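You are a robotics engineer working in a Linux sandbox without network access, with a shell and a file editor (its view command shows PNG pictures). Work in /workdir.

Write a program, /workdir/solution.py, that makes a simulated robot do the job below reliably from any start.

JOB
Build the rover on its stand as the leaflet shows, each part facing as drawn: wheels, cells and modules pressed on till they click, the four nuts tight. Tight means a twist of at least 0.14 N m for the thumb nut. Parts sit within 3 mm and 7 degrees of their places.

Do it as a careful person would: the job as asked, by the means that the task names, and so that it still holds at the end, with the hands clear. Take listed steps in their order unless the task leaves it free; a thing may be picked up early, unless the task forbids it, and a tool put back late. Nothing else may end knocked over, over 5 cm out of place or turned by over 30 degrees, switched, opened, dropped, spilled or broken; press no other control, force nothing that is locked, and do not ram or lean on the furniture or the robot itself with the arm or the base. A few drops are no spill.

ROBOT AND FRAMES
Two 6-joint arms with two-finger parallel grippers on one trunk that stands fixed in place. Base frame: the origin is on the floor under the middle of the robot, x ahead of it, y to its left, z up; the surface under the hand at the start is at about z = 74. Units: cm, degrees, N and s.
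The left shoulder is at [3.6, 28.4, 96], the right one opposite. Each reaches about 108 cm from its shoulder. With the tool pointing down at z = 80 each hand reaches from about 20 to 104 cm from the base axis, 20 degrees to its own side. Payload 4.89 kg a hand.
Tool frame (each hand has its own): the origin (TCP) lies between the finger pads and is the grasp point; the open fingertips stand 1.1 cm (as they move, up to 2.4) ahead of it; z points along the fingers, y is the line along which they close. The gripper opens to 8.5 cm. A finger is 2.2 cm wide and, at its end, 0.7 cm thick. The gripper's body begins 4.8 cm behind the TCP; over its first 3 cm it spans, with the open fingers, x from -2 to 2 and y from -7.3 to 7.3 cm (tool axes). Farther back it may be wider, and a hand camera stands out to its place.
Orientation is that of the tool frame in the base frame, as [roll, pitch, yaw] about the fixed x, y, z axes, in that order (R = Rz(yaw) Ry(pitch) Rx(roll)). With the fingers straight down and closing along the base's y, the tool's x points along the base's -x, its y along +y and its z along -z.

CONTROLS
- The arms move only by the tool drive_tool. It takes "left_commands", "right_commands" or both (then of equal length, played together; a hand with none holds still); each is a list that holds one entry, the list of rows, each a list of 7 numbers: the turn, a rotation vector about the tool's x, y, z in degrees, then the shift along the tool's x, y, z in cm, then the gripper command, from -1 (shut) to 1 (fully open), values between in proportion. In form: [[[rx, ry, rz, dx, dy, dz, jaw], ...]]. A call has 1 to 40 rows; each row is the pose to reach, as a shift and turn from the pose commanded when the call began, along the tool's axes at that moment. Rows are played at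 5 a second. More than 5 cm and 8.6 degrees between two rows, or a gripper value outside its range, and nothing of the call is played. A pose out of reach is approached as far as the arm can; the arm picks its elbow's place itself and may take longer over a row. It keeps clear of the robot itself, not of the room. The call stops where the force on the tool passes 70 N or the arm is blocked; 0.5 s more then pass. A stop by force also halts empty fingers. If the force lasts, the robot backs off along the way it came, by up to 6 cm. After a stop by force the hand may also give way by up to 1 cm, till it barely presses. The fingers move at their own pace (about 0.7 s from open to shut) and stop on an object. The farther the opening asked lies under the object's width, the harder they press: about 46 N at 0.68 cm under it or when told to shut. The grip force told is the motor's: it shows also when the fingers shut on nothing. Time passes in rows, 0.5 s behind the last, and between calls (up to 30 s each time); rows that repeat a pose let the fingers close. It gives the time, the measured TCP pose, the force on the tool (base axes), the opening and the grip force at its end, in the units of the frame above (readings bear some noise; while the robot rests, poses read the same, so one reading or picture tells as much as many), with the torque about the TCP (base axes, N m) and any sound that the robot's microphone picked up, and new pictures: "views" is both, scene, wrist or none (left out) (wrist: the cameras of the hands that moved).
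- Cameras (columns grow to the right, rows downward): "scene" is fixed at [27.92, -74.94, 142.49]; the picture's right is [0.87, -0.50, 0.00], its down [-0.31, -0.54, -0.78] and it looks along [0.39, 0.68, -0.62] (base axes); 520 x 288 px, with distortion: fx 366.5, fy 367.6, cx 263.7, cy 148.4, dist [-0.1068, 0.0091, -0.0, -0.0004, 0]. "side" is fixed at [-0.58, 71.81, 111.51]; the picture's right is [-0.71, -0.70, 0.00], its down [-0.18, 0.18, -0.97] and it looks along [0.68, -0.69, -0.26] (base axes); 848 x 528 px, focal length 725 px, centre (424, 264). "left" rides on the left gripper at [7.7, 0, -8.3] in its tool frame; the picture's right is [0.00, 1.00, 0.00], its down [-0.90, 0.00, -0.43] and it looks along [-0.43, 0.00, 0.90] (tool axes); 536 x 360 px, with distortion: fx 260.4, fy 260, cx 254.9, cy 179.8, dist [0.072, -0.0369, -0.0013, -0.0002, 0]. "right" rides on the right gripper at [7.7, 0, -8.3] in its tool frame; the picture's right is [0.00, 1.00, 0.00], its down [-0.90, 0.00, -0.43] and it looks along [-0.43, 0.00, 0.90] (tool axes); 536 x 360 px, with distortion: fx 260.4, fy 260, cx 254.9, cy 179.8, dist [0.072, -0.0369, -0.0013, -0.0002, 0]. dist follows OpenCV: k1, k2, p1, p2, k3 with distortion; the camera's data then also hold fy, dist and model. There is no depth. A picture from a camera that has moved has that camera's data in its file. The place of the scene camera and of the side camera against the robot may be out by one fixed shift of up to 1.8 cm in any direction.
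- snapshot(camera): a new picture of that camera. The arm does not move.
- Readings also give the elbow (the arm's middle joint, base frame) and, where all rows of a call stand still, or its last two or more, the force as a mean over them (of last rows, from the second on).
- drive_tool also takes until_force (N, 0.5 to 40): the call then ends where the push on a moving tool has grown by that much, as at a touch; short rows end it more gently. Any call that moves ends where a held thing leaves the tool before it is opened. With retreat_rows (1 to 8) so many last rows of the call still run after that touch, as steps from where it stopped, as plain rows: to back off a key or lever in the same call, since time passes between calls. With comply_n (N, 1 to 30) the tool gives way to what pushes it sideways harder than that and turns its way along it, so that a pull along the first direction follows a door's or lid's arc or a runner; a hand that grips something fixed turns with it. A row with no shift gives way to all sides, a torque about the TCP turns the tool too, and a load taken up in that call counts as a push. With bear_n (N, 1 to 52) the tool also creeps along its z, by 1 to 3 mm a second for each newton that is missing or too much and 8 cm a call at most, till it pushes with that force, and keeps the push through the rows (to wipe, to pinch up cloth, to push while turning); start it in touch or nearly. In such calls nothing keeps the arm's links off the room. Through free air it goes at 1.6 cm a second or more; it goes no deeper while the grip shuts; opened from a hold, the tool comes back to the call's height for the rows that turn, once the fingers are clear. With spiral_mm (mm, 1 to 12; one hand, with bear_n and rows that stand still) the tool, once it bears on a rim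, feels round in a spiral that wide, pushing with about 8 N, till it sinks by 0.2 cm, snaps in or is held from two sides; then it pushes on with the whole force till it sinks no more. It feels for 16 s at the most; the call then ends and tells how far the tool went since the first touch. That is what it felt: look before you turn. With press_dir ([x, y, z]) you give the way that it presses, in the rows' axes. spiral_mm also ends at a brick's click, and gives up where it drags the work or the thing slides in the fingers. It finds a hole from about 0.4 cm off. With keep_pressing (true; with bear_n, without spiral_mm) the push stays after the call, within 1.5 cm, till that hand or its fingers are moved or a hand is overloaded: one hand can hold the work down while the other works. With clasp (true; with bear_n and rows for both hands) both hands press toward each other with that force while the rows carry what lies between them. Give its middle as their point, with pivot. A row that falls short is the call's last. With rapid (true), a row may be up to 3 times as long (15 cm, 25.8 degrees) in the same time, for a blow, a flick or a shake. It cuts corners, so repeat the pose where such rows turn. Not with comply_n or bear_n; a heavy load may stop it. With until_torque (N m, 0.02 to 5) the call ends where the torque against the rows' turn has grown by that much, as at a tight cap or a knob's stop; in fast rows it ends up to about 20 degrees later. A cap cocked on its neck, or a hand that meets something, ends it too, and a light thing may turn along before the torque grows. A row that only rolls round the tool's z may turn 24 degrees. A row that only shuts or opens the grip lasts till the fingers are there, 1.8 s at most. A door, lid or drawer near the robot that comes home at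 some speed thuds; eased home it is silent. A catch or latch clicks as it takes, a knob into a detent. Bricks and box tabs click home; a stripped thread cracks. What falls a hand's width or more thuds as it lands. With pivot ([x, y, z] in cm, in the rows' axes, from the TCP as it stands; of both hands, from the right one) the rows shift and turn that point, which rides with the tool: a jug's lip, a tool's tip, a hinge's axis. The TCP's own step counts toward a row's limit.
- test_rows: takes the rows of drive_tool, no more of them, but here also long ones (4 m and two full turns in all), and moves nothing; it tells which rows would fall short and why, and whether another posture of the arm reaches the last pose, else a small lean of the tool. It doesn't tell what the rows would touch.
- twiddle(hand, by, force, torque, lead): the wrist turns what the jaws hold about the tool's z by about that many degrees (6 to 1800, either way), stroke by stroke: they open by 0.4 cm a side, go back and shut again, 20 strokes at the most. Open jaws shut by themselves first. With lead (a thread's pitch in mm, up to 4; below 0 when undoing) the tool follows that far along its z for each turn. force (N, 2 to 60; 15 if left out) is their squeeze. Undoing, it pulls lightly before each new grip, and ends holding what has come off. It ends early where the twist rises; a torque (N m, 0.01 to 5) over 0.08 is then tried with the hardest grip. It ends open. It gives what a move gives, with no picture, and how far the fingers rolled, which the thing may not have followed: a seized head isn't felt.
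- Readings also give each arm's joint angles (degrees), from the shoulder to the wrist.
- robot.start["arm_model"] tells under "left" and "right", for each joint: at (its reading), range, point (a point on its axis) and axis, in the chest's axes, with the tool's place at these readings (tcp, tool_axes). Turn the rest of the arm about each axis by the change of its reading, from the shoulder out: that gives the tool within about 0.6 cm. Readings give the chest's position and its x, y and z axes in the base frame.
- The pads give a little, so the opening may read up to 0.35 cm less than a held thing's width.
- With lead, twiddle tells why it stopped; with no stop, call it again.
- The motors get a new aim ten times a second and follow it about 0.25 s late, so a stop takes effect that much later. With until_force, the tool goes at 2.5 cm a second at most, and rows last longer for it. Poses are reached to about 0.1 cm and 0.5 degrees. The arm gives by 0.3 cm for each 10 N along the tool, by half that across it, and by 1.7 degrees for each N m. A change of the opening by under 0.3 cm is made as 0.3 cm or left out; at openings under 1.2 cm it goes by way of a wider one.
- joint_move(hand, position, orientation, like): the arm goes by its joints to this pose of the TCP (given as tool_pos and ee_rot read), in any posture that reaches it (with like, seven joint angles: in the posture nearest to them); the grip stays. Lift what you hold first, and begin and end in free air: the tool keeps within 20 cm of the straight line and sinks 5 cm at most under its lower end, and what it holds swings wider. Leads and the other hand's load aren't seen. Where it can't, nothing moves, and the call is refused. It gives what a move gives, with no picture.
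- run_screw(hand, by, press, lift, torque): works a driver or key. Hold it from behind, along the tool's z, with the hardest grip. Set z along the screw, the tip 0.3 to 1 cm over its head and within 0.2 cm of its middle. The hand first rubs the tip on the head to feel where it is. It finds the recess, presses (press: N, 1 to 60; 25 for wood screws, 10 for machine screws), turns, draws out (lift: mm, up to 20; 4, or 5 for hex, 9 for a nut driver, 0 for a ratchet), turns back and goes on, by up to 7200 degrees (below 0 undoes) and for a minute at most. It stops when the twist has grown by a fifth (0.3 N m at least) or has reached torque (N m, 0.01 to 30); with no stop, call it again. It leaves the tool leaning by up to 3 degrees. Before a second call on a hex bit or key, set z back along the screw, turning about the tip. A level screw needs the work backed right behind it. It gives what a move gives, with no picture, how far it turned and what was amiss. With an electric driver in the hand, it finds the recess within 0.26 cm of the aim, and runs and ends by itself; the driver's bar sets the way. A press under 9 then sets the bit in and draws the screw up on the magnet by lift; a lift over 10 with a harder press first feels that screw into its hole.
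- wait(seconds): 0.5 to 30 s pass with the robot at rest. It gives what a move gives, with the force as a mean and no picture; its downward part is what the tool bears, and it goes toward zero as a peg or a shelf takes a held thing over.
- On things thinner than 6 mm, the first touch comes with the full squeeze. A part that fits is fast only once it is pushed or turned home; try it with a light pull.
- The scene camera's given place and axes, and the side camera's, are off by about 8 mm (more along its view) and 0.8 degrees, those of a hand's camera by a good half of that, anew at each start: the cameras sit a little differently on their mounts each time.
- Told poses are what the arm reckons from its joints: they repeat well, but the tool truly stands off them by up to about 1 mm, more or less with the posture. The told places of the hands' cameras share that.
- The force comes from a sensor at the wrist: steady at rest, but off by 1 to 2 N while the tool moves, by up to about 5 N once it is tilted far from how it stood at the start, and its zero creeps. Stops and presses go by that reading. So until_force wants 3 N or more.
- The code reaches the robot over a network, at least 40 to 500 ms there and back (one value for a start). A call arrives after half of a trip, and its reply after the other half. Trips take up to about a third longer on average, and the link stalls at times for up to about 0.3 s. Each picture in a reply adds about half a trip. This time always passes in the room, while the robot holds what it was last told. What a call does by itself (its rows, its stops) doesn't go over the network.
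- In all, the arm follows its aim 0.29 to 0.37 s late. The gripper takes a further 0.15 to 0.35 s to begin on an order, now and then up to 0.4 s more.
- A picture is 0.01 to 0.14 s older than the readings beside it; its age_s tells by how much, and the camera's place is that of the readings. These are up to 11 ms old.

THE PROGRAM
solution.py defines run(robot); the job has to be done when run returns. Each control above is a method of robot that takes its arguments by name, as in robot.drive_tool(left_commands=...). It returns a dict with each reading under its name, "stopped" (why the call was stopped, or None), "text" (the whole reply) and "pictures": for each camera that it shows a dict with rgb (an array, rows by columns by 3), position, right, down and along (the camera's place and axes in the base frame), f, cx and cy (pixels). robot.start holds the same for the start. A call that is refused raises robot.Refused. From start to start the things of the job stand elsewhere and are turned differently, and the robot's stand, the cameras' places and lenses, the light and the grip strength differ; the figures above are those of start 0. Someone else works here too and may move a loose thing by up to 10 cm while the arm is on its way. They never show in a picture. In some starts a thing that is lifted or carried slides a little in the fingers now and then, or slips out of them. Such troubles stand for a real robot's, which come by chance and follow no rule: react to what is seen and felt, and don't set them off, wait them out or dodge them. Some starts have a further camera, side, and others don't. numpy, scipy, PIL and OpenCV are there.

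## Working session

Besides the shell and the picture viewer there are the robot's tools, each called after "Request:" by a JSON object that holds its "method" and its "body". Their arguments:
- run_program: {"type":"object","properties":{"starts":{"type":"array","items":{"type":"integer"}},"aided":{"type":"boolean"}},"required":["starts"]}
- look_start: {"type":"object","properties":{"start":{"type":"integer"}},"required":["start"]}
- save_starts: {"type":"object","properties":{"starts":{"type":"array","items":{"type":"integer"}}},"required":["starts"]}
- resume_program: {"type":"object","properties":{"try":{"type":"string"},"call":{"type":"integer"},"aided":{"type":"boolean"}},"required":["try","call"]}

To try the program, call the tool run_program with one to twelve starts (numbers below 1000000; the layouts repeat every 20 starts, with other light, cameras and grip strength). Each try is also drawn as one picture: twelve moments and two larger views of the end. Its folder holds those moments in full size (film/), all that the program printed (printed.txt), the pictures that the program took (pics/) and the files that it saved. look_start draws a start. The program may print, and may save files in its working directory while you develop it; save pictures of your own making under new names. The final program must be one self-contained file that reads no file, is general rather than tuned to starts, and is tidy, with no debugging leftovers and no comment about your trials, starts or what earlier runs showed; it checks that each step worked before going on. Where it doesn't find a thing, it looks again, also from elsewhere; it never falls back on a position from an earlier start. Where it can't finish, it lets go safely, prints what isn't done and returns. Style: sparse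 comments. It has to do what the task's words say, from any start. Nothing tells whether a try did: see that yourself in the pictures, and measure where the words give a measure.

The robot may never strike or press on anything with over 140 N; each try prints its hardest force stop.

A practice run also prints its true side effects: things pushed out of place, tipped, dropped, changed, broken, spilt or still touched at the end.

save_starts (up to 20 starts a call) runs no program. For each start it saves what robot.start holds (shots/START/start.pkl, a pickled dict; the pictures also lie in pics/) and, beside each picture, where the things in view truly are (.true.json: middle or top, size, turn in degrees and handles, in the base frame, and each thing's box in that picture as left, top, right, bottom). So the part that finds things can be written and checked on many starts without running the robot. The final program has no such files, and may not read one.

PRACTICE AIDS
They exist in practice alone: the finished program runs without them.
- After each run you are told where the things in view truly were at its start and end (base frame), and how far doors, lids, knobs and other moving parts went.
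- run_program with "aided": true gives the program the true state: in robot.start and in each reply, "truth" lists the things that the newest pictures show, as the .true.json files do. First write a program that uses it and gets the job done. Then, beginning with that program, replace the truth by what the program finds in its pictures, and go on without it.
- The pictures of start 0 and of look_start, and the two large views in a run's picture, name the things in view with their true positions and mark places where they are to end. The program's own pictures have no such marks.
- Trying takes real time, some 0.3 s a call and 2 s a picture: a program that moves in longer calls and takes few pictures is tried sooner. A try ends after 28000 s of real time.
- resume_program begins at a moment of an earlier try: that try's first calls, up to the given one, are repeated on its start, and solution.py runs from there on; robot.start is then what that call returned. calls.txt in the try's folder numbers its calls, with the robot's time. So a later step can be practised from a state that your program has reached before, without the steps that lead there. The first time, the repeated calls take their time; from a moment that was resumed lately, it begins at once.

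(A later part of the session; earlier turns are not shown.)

View /workdir/pics/ov0.png

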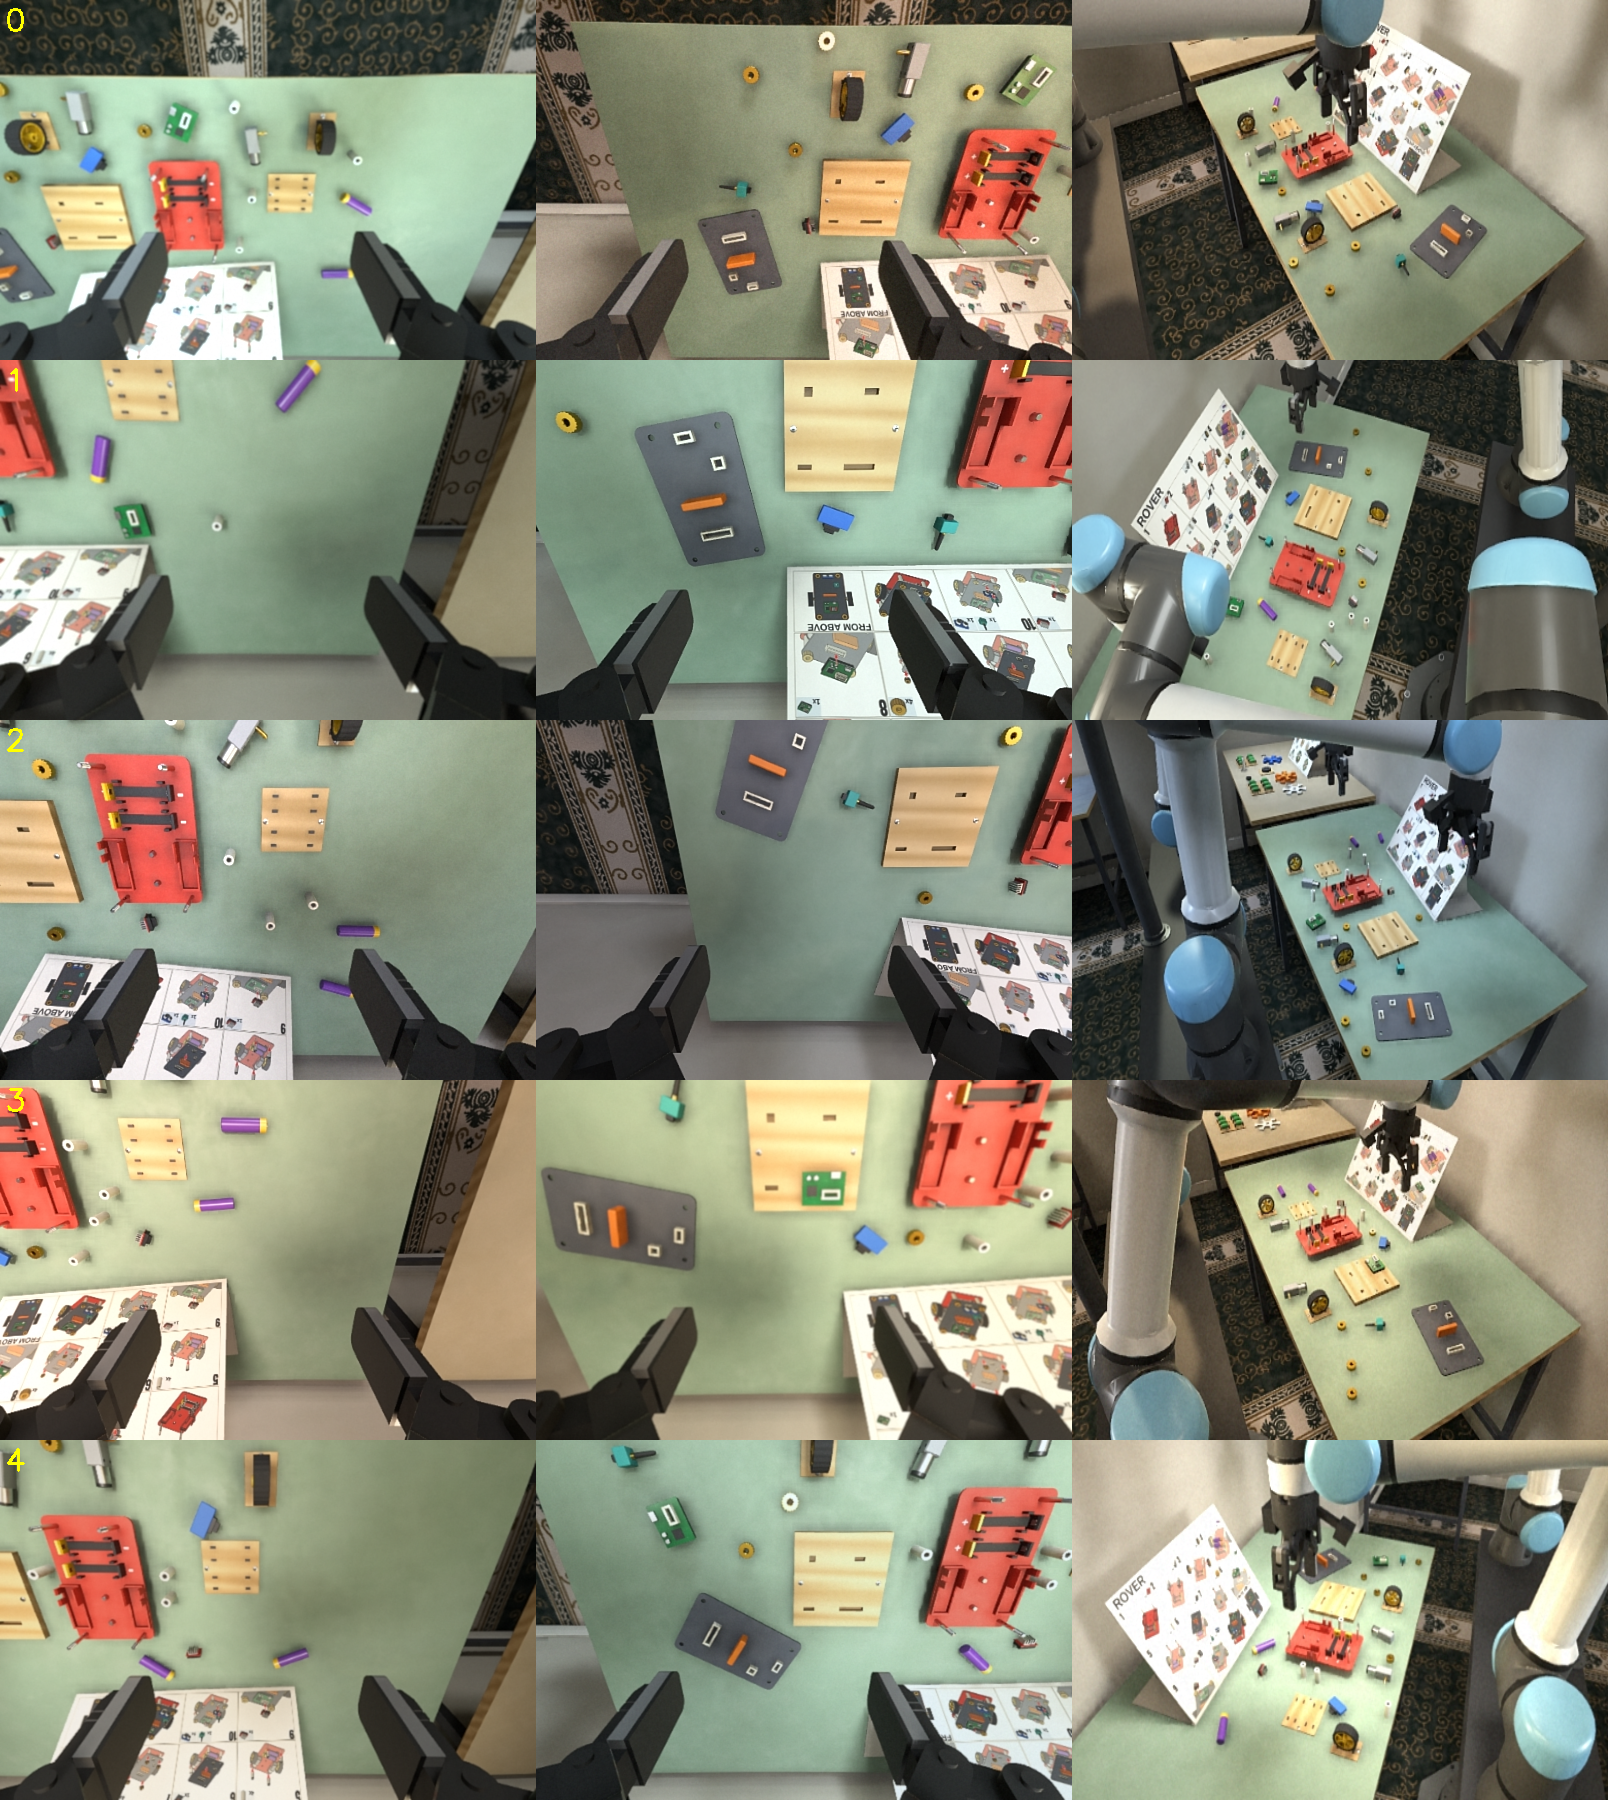

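View /workdir/pics/ov5.png

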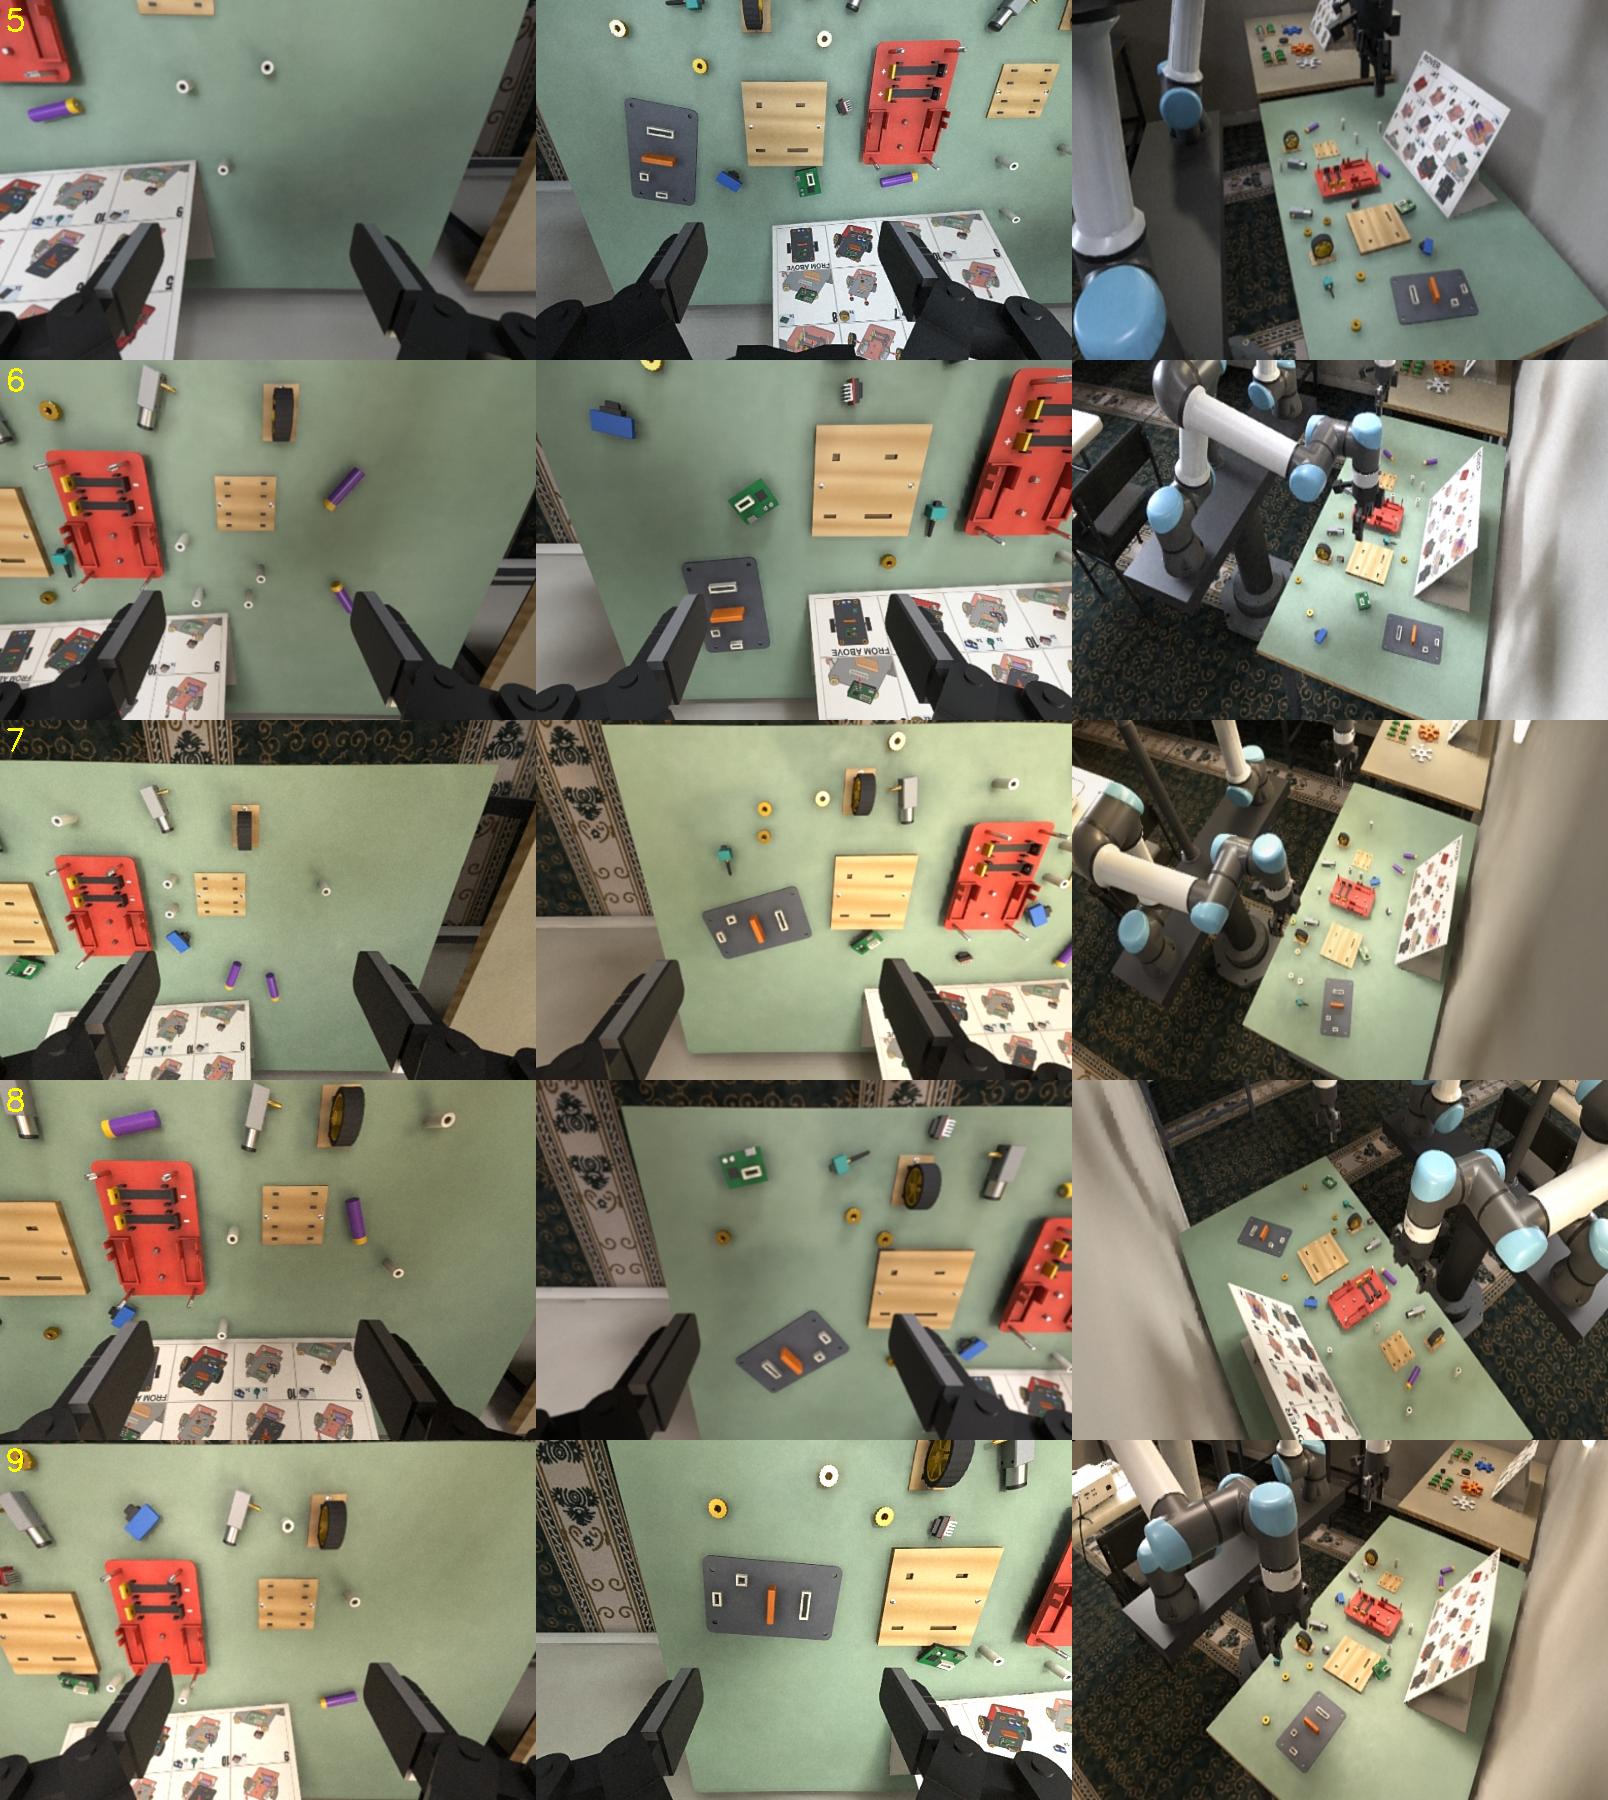

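View /workdir/pics/ov10.png

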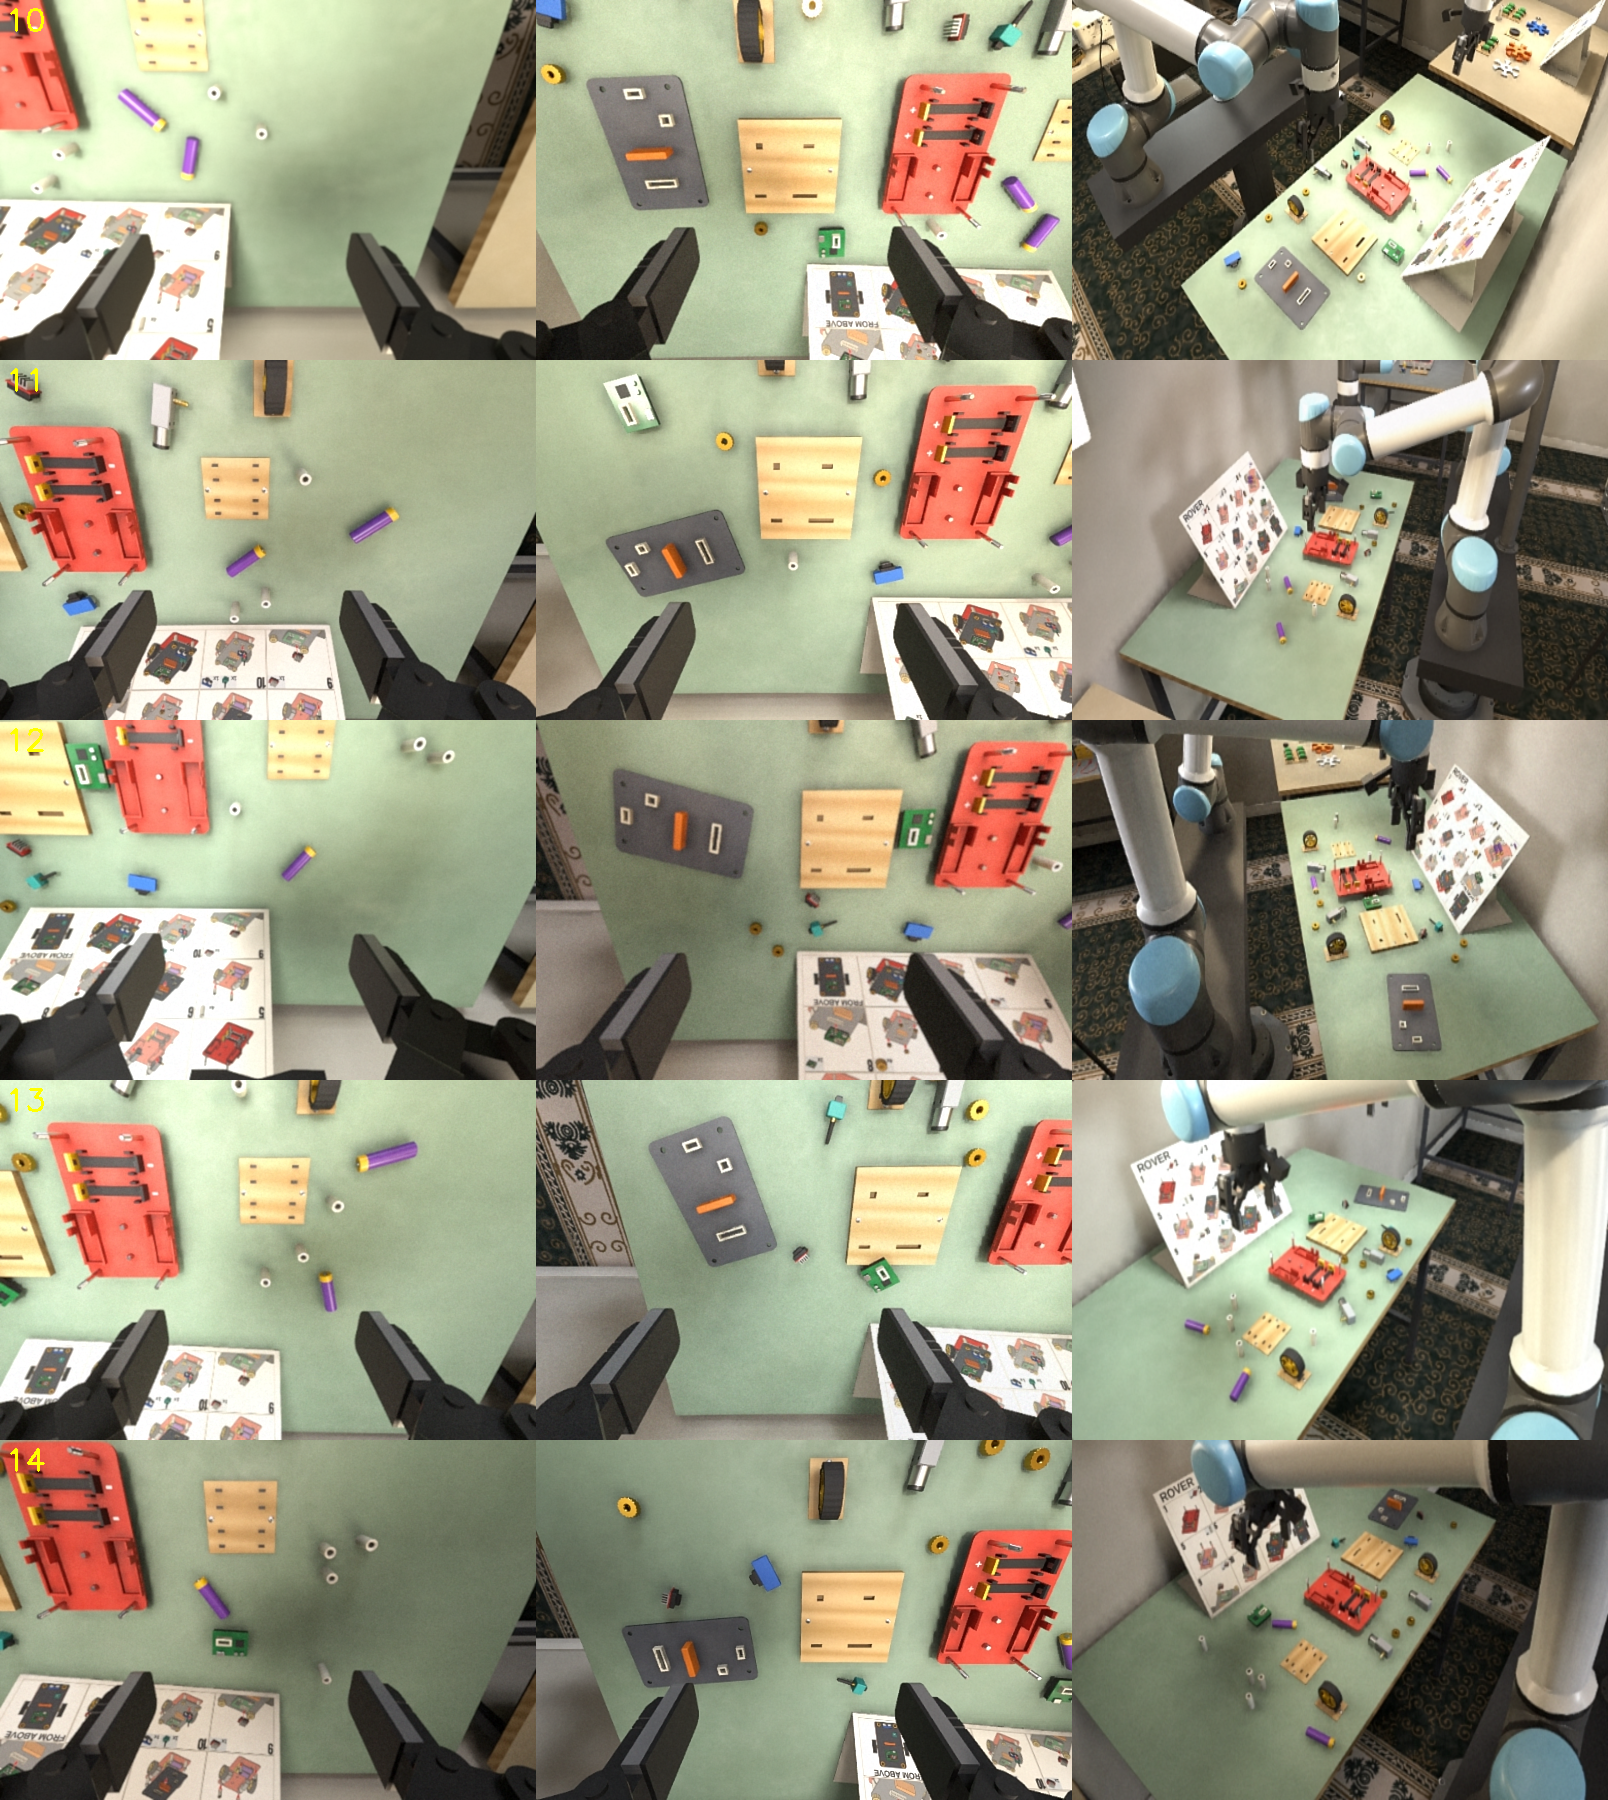

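View /workdir/pics/ov15.png

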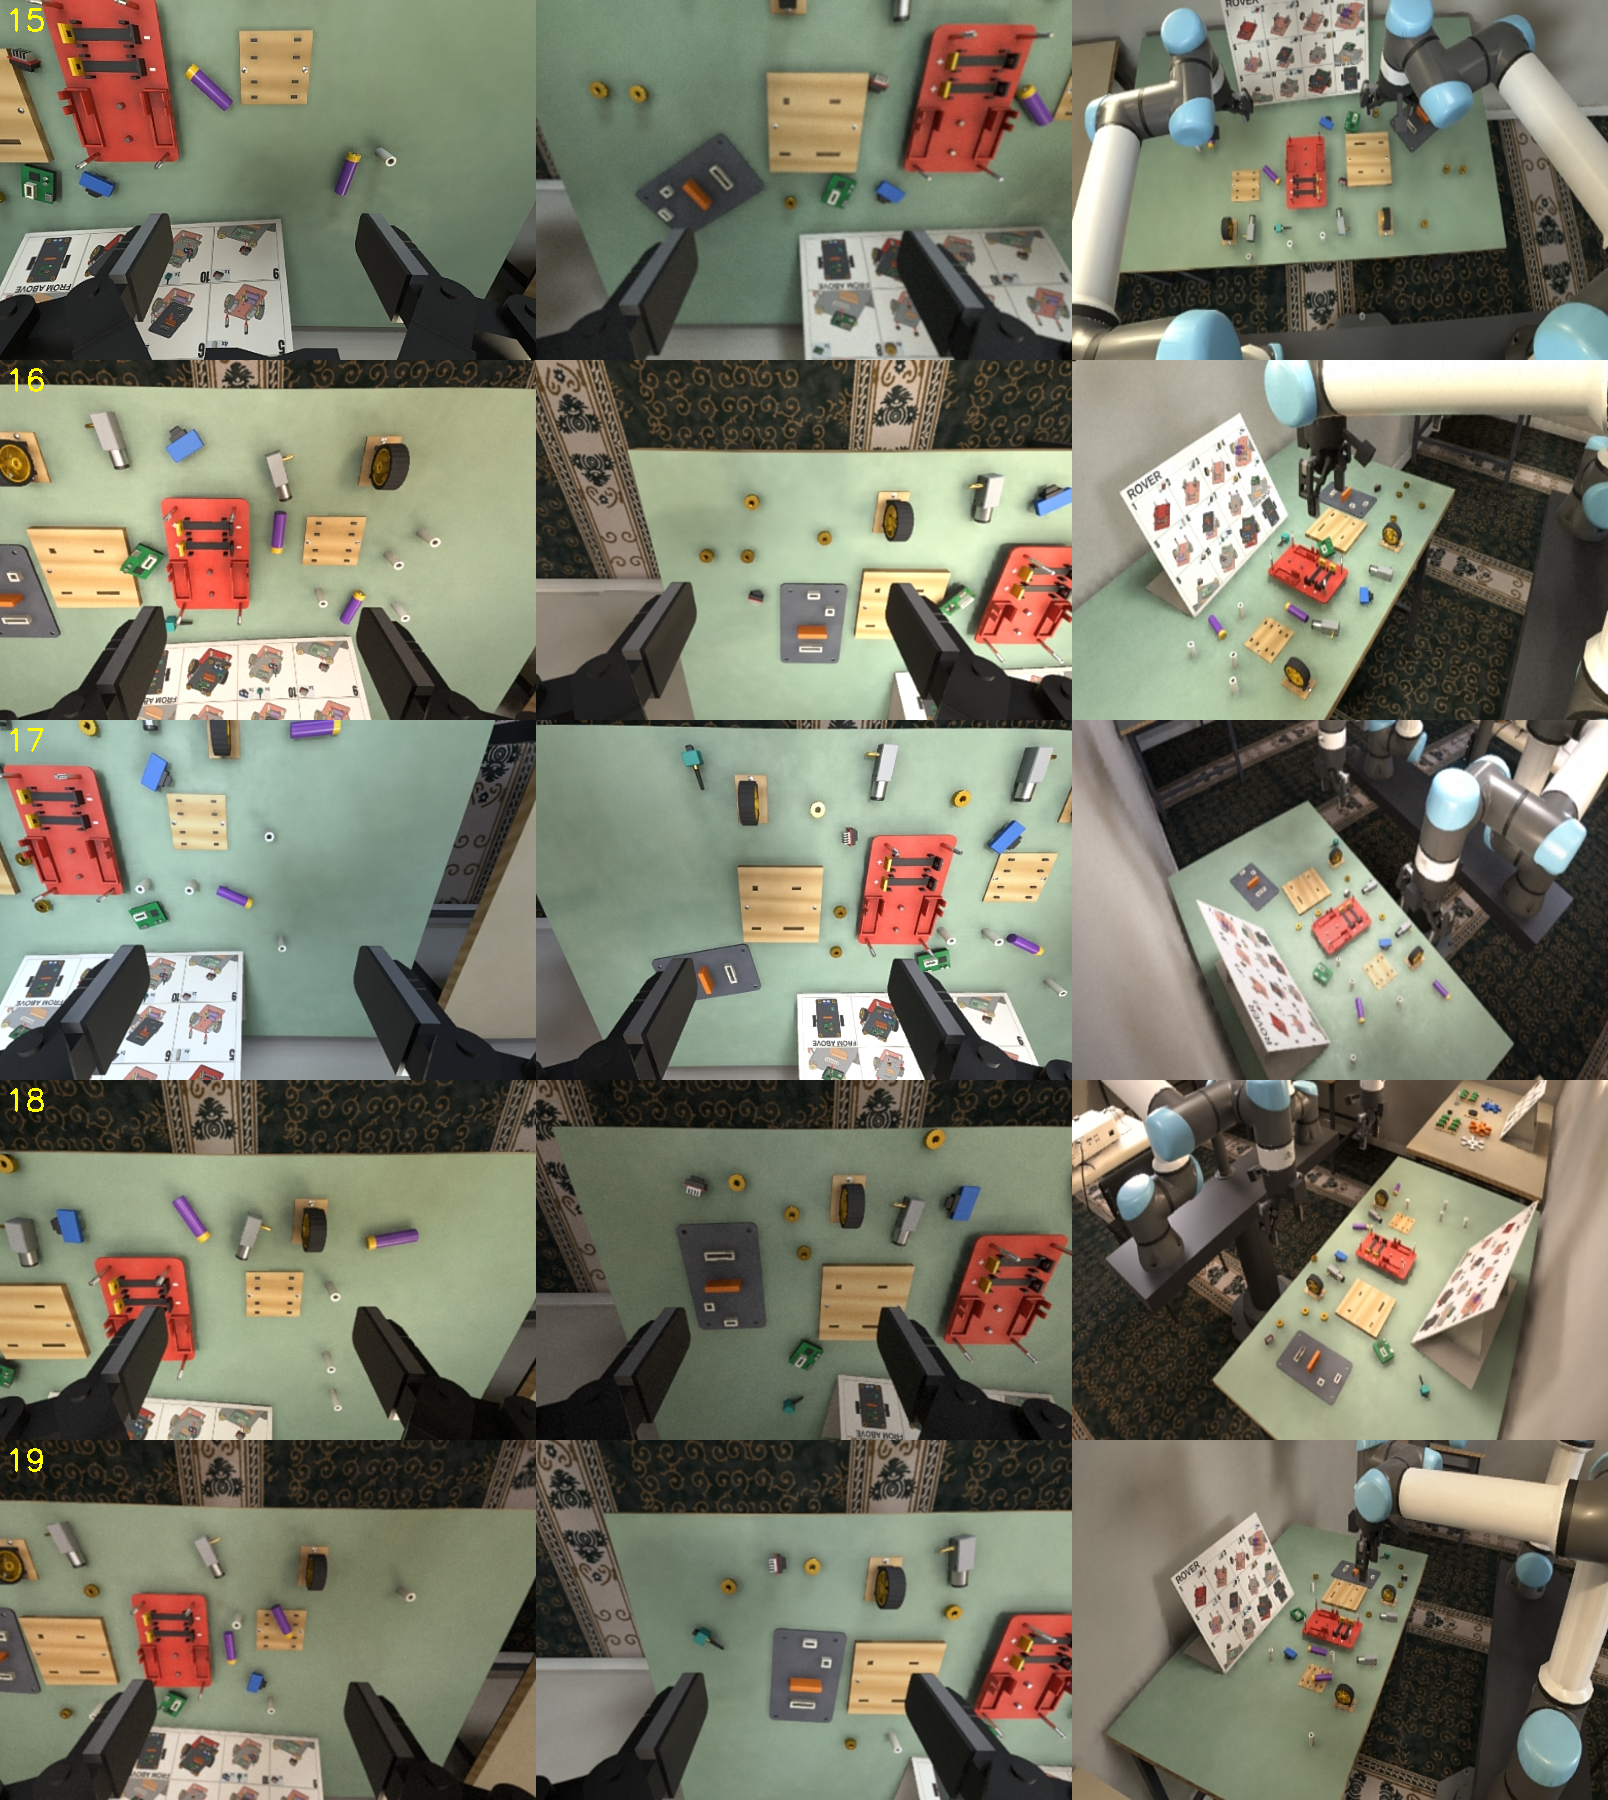

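```bash
cd /workdir; python3 - <<'E'
import json, pickle
for s in range(20):
    st=pickle.load(open(f'shots/{s}/start.pkl','rb'))
    names={}
    for c in st['pictures']:
        for t in json.load(open(f'shots/{s}/pics/000_{c}.true.json'))['things']:
            names.setdefault(t['name'],set()).add((*t['centre'],int(t['yaw']),t['tilt']))
    print(s,' | '.join(k.split()[-1]+' '+' '.join('(%g,%g,%g;%d,%d)'%x for x in sorted(v)) for k,v in names.items() if k.split()[-1] in('motor','deck','wheel','board')))
E
```

```text
0 motor (52.8,-8.2,75.2;167,90) (58.1,20.7,75.2;15,90) | deck (85.9,-32.7,75.4;103,0) | wheel (56.2,-15.4,77.2;180,90) (56.2,31.4,77.2;0,90) | board (54.2,8.2,75.2;-25,0)
1 motor (45.8,-9.1,75.2;155,90) (47.4,18.9,75.2;-14,90) | deck (71.5,-33.5,75.4;-80,0) | wheel (46.2,-20.4,77.2;180,90) (46.2,26.4,77.2;0,90) | board (76.6,17.6,75.2;7,0)
2 motor (39.5,-17.6,75.2;161,90) (44.1,10.3,75.2;-29,90) | deck (50.4,-46.6,75.4;-110,0) | wheel (41.2,-25.4,77.2;180,90) (41.2,21.4,77.2;0,90) | board (38.9,-8.5,75.2;15,0)
3 motor (37.8,-2.4,75.2;165,90) (42.7,27.3,75.2;5,90) | deck (67.4,-31.5,75.4;169,0) | wheel (41.2,-10.4,77.2;180,90) (41.2,36.4,77.2;0,90) | board (62.2,-4.3,75.7;-90,0)
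4 motor (38.9,16.7,75.2;7,90) (40.9,2.1,75.2;154,90) | deck (69.6,-22.6,75.4;149,0) | wheel (41.2,-10.4,77.2;180,90) (41.2,36.4,77.2;0,90) | board (49.9,-29.6,75.2;18,0)
5 motor (38.2,-1.5,75.2;151,90) (41.7,21.2,75.2;-23,90) | deck (63.8,-33.6,75.4;79,0) | wheel (41.2,-15.4,77.2;-180,90) (41.2,31.4,77.2;0,90) | board (68.5,-7.3,75.2;12,0)
6 motor (50,11.3,75.2;-13,90) (51.9,-10.2,75.2;-171,90) | deck (89.2,-36.6,75.4;95,0) | wheel (51.2,-20.4,77.2;180,90) (51.2,26.4,77.2;0,90) | board (70.1,-31.3,75.2;123,0)
7 motor (53.4,24.3,75.2;26,90) (57.5,-4,75.2;-178,90) | deck (79.7,-27.3,75.4;17,0) | wheel (56.2,-10.4,77.2;180,90) (56.2,36.4,77.2;0,90) | board (83.2,-6.1,75.2;-45,21)
8 motor (54.9,-10.7,75.2;169,90) (56.5,17.4,75.2;-6,90) | deck (87.5,-36.4,75.4;-141,0) | wheel (56.2,-20.4,77.2;-180,90) (56.2,26.4,77.2;0,90) | board (54.2,-42.6,75.2;-77,0)
9 motor (50.8,10.4,75.2;-11,90) (51.2,-17.6,75.2;-170,90) | deck (68.3,-44.4,75.4;-5,0) | wheel (51.2,-25.4,77.2;180,90) (51.2,21.4,77.2;0,90) | board (77.2,-18.5,75.2;-108,21)
10 motor (42.9,4.1,75.2;177,90) (45.4,24,75.2;7,90) | deck (60.3,-25.3,75.4;-87,0) | wheel (46.2,-10.4,77.2;180,90) (46.2,36.4,77.2;0,90) | board (75.9,0.2,75.2;3,0)
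11 motor (43.5,3.2,75.2;176,90) (44.7,29.7,75.2;-5,90) | deck (68.9,-21.8,75.4;16,0) | wheel (41.2,-5.4,77.2;180,90) (41.2,41.4,77.2;0,90) | board (47.5,-22.7,75.2;-167,0)
12 motor (41.7,14.1,75.2;-15,90) (44.2,-9.3,75.2;-166,90) | deck (56.3,-40.7,75.4;-14,0) | wheel (41.2,-20.4,77.2;180,90) (41.2,26.4,77.2;0,90) | board (56,-6.9,75.2;-178,0)
13 motor (50.3,12.4,75.2;-26,90) (53.3,-9.5,75.2;171,90) | deck (65.5,-37.5,75.4;-72,0) | wheel (51.2,-15.4,77.2;180,90) (51.2,31.4,77.2;0,90) | board (77,-12.9,75.4;37,9)
14 motor (42.8,-0.8,75.2;164,90) (44.7,18.9,75.2;1,90) | deck (69.3,-30.2,75.4;-175,0) | wheel (46.2,-10.4,77.2;180,90) (46.2,36.4,77.2;0,90) | board (75.5,29.9,75.2;85,0)
15 motor (41.5,35.5,75.2;4,90) (41.8,7.2,75.2;178,90) | deck (69.2,-20,75.4;35,0) | wheel (41.2,-5.4,77.2;180,90) (41.2,41.4,77.2;0,90) | board (68.6,2.8,75.2;161,0)
16 motor (53.8,1,75.2;180,90) (57.6,23.9,75.2;28,90) | deck (78.3,-21.3,75.4;-90,0) | wheel (56.2,-10.4,77.2;180,90) (56.2,36.4,77.2;0,90) | board (71.1,2.3,75.3;-40,20)
17 motor (47.6,1.5,75.2;168,90) (47.9,22.8,75.2;10,90) | deck (83.7,-26.1,75.4;12,0) | wheel (51.2,-15.4,77.2;180,90) (51.2,31.4,77.2;0,90) | board (79.1,16.8,75.2;109,0)
18 motor (58.1,18.8,75.2;-9,90) (58.8,-13.1,75.2;163,90) | deck (68.9,-38.5,75.4;92,0) | wheel (56.2,-20.4,77.2;180,90) (56.2,26.4,77.2;0,90) | board (83.6,-25.5,75.2;150,0)
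19 motor (53.6,-11.9,75.2;-175,90) (54.3,10.9,75.2;32,90) | deck (73.6,-31,75.4;-94,0) | wheel (56.2,-20.4,77.2;180,90) (56.2,26.4,77.2;0,90) | board (85.1,0.5,75.2;-32,0)
```

```bash
mkdir -p /workdir/dev; cd /workdir; cat > dev/xlib.py <<'E'
import numpy as np, cv2, pickle, time, os
from scipy.spatial.transform import Rotation as Rot
np.set_printoptions(precision=2, suppress=True, linewidth=160)
DOWN = np.diag([-1.0, 1.0, -1.0])
def rot(axis, deg):
    a = np.array({'x': (1, 0, 0), 'y': (0, 1, 0), 'z': (0, 0, 1)}[axis] if isinstance(axis, str) else axis, float)
    return Rot.from_rotvec(a / np.linalg.norm(a) * np.radians(deg)).as_matrix()
class X:
    def __init__(s, robot):
        s.r = robot; s.last = robot.start; s.n = 0
        s.jaw = {h: min(1, robot.start[h + '_opening'] / 4.25 - 1) for h in ('left', 'right')}
    def pose(s, h):
        return np.array(s.last[h + '_tool_pos']), Rot.from_euler('xyz', s.last[h + '_ee_rot'], degrees=True).as_matrix()
    def drive(s, h, rows, **k):
        s.last = s.r.drive_tool(**{h + '_commands': [[[float(v) for v in r] for r in rows]]}, **k)
        if s.last['stopped']: print('  stopped:', s.last['stopped'])
        return s.last
    def go(s, h, p=None, R=None, jaw=None, step=4.0, turn=8.0, hold=0, **k):
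        p0, R0 = s.pose(h)
        p = p0 if p is None else np.array(p, float); R = R0 if R is None else R
        if jaw is not None: s.jaw[h] = jaw
        d = R0.T @ (p - p0); w = Rot.from_matrix(R0.T @ R).as_rotvec(degrees=True)
        n = max(1, int(np.ceil(max(np.linalg.norm(d) / step, np.linalg.norm(w) / turn))))
        rows = [[*(w * i / n), *(d * i / n), s.jaw[h]] for i in range(1, n + 1)]
        rows += [rows[-1]] * hold
        return s.drive(h, rows, **k)
    def snap(s, h, name=None):
        r = s.r.snapshot(camera=h); pic = r['pictures'][h]
        d = dict(pic); d['reading'] = {k: v for k, v in s.last.items() if k not in ('pictures',)}
        name = name or 's%03d' % s.n; s.n += 1
        pickle.dump(d, open(name + '.pkl', 'wb'))
        cv2.imwrite(name + '.png', np.asarray(pic['rgb'])[:, :, ::-1])
        return pic
    def view(s, h, target, dist, yaw=0, tilt=0, name=None, off=0):
        # camera axis tilted by tilt from straight down toward heading yaw
        R = rot('z', yaw) @ rot('y', -(tilt - 25.5)) @ DOWN
        al = R @ rot('y', off) @ np.array([-0.43, 0, 0.9]); al /= np.linalg.norm(al)
        p = np.array(target) - al * dist - R @ np.array([7.7, 0, -8.3])
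        s.go(h, p, R, hold=1)
        print(name, 'err', s.pose(h)[0] - p, 't', s.last['t'])
        return s.snap(h, name)
E
cat > dev/e1.py <<'E'
def run(robot):
    x = X(robot); t0=time.time()
    print(os.getcwd(), dir(robot))
    x.go('right', [55,-40,110])
    x.view('left', [70,8,77], 32, 0, 0, 'top')
    print(x.last['text']); print(time.time()-t0)
    x.view('left', [70,8,77], 22, 0, 0, 'top2')
    x.view('left', [74,8,77], 17, 0, 20, 'c1')
    x.view('left', [66,8,77], 17, 0, 20, 'c2')
    x.view('left', [70,8,77], 20, -90, 45, 'c3')
    x.view('left', [70,8,77], 22, 0, 50, 'c4')
    x.view('left', [96,8,86], 36, 0, 55, 'l0')
    for i,y in enumerate((19,8,-3)):
        x.view('left', [99,y,91], 19, 0, 55, 'l1%d'%i)
    for i,y in enumerate((-3,8,19)):
        x.view('left', [93,y,82], 19, 0, 45, 'l2%d'%i)
    x.go('left', [55,30,110], DOWN)
    print(time.time()-t0)
E
cat dev/xlib.py dev/e1.py > solution.py
```

```text
(no output)
```

Request:
{"method": "run_program", "body": {"starts": [0]}}

```text
start 0: the program ran to its end; ended at 40 s after 28 calls; force stops 0; side effects: none; picture: runs/002_start0/film.png
truly, at the start (base frame, cm): rover motor middle [58.1, 20.7, 75.2], turned 15.0 degrees; rover motor middle [52.8, -8.2, 75.2], turned 167.0 degrees; deck spacer middle [60.0, 37.2, 75.8], turned -160.0 degrees; deck spacer middle [51.5, 17.1, 75.8], turned -116.0 degrees; deck spacer middle [67.5, 19.6, 75.8], turned 91.0 degrees; deck spacer middle [78.8, 17.1, 75.8], turned 75.0 degrees; rover deck middle [85.9, -32.7, 75.4], turned 103.0 degrees; rover wheel middle [56.2, 31.4, 77.2], turned 0.0 degrees; rover wheel middle [56.2, -15.4, 77.2], turned 180.0 degrees; rover cell middle [69.9, 39.4, 74.9], turned -122.0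 degrees; rover cell middle [87.5, 38.0, 74.9], turned 92.0 degrees; thumb nut middle [49.3, -19.0, 74.6], turned 22.0 degrees; thumb nut middle [64.1, -22.8, 74.6], turned -64.0 degrees; thumb nut middle [55.7, 1.8, 74.6], turned -54.0 degrees; thumb nut middle [53.4, -29.0, 74.6], turned -16.0 degrees; control board middle [54.2, 8.2, 75.2], turned -25.0 degrees
truly, at the end (base frame, cm): rover motor middle [58.1, 20.7, 75.2], turned 15.0 degrees; rover motor middle [52.8, -8.2, 75.2], turned 167.0 degrees; deck spacer middle [60.0, 37.2, 75.8], turned -160.0 degrees; deck spacer middle [51.5, 17.1, 75.8], turned -116.0 degrees; deck spacer middle [67.5, 19.6, 75.8], turned 91.0 degrees; deck spacer middle [78.8, 17.1, 75.8], turned 75.0 degrees; rover deck middle [85.9, -32.7, 75.4], turned 103.0 degrees; rover wheel middle [56.2, 31.4, 77.2], turned 0.0 degrees; rover wheel middle [56.2, -15.4, 77.2], turned 180.0 degrees; rover cell middle [69.9, 39.4, 74.9], turned -122.0 degrees; rover cell middle [87.5, 38.0, 74.9], turned 92.0 degrees; thumb nut middle [49.3, -19.0, 74.6], turned 22.0 degrees; thumb nut middle [64.1, -22.8, 74.6], turned -64.0 degrees; thumb nut middle [55.7, 1.8, 74.6], turned -54.0 degrees; thumb nut middle [53.4, -29.0, 74.6], turned -16.0 degrees; control board middle [54.2, 8.2, 75.2], turned -25.0 degrees
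/workdir/runs/002_start0 ['Refused', '__class__', '__delattr__', '__dict__', '__dir__', '__doc__', '__eq__', '__firstlineno__', '__format__', '__ge__', '__getattr__', '__getattribute__', '__getstate__', '__gt__', '__hash__', '__init__', '__init_subclass__', '__le__', '__lt__', '__module__', '__ne__', '__new__', '__reduce__', '__reduce_ex__', '__repr__', '__setattr__', '__sizeof__', '__static_attributes__', '__str__', '__subclasshook__', '__weakref__', '_answer', '_n', 'start']
top err [-0.01  0.03  0.01] t 4.4
t: 4.4
left_tool_pos: [73.35, 8.03, 98.2]
left_ee_rot: [179.8, -25.6, -180.0]
left_force: [-0.5, 1.4, 0.6]
left_wrist_torque: [-0.17, -0.04, 0.08]
left_opening: 8.53
left_grip_force: 0.0
left_joint angles: [14.6, 57.9, 0.0, 23.8, 56.8, 83.9, 13.2]
left_elbow: [40.69, 32.29, 118.62]
right_tool_pos: [54.99, -39.96, 110.03]
right_ee_rot: [180.0, 0.0, -180.0]
right_force: [-0.5, -0.1, -0.1]
right_wrist_torque: [0.0, -0.06, 0.0]
right_opening: 8.53
right_grip_force: 0.1
right_joint angles: [-13.5, -2.4, 0.0, 98.6, 96.2, 90.0, -13.6]
right_elbow: [4.4, -40.91, 138.5]
left joints allow a turn about the tool's z of: [180.0, -160.0]
chest position: [-0.0, 0.0, 95.99]
chest axes: [[1.0, -0.0001, 0.0001], [0.0001, 1.0, 0.0], [-0.0001, 0.0, 1.0]]
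3.0885751247406006
top2 err [ 0.02 -0.02  0.01] t 6.6
c1 err [ 0.04 -0.03 -0.  ] t 8.8
c2 err [-0.05 -0.04 -0.02] t 11.0
c3 err [ 0.01  0.05 -0.03] t 15.0
c4 err [ 0.05 -0.01  0.02] t 19.1
l0 err [ 0.04 -0.04  0.  ] t 21.9
l10 err [-0.07  0.12  0.03] t 24.7
l11 err [-0.04 -0.11 -0.04] t 27.1
l12 err [-0.01  0.02 -0.01] t 29.3
l20 err [ 0.06 -0.03 -0.01] t 31.5
l21 err [-0.13  0.    0.02] t 33.7
l22 err [ 0.06 -0.01  0.05] t 36.0
29.18785309791565
```

```bash
cd /workdir; ls runs/002_start0 runs/002_start0/*/ | head -80; cat runs/002_start0/calls.txt | head -8; cat > dev/mont.py <<'E'
import sys, cv2, numpy as np
def mont(files, out, cols=2, scale=1.5, flip=False, crop=None):
    ims=[]
    for f in files:
        i=cv2.imread(f) if isinstance(f,str) else f
        if crop: i=i[crop[1]:crop[3],crop[0]:crop[2]]
        if flip: i=i[::-1,::-1]
        i=cv2.resize(i,None,fx=scale,fy=scale,interpolation=cv2.INTER_CUBIC)
        if isinstance(f,str): cv2.putText(i,f.split('/')[-1][:-4],(4,16),0,0.55,(0,255,255),2)
        ims.append(i)
    h=max(i.shape[0] for i in ims); w=max(i.shape[1] for i in ims)
    ims=[cv2.copyMakeBorder(i,0,h-i.shape[0],0,w-i.shape[1],0) for i in ims]
    while len(ims)%cols: ims.append(np.zeros_like(ims[0]))
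    cv2.imwrite(out,np.vstack([np.hstack(ims[k:k+cols]) for k in range(0,len(ims),cols)]))
if __name__=='__main__':
    import argparse
    a=argparse.ArgumentParser(); a.add_argument('files',nargs='+'); a.add_argument('-o',default='/workdir/pics/m.png'); a.add_argument('-c',type=int,default=2); a.add_argument('-s',type=float,default=1.5); a.add_argument('-f',action='store_true'); a.add_argument('--crop',type=int,nargs=4)
    n=a.parse_args(); mont(n.files,n.o,n.c,n.s,n.f,n.crop)
E
cd runs/002_start0; python3 ../../dev/mont.py l0.png l10.png l11.png l12.png l20.png l21.png l22.png -f -s 1.7 -o ../../pics/m.png;  python3 ../../dev/mont.py top.png top2.png c1.png c2.png c3.png c4.png -f -s 1.7 -o ../../pics/m2.png
```

```text
runs/002_start0:
c1.pkl
c1.png
c2.pkl
c2.png
c3.pkl
c3.png
c4.pkl
c4.png
calls.txt
film
film.png
l0.pkl
l0.png
l10.pkl
l10.png
l11.pkl
l11.png
l12.pkl
l12.png
l20.pkl
l20.png
l21.pkl
l21.png
l22.pkl
l22.png
pics
printed.txt
solution.py
top.pkl
top.png
top2.pkl
top2.png

runs/002_start0/film/:
00_0s.png
01_7s.png
02_7s.png
03_15s.png
04_22s.png
05_22s.png
06_27s.png
07_27s.png
08_34s.png
09_40s.png
10_40s.png
11_40s.png

runs/002_start0/pics/:
000_left.json
000_left.png
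000_right.json
000_right.png
000_scene.json
000_scene.png
000_side.json
000_side.png
003_left.json
003_left.png
006_left.json
006_left.png
008_left.json
008_left.png
010_left.json
010_left.png
013_left.json
013_left.png
015_left.json
015_left.png
018_left.json
018_left.png
020_left.json
020_left.png
023_left.json
023_left.png
025_left.json
025_left.png
027_left.json
027_left.png
030_left.json
1 1.8 s drive_tool
2 4.4 s drive_tool
3 4.7 s snapshot
4 6.6 s drive_tool
5 6.9 s snapshot
6 8.8 s drive_tool
7 9.1 s snapshot
8 11.0 s drive_tool
```

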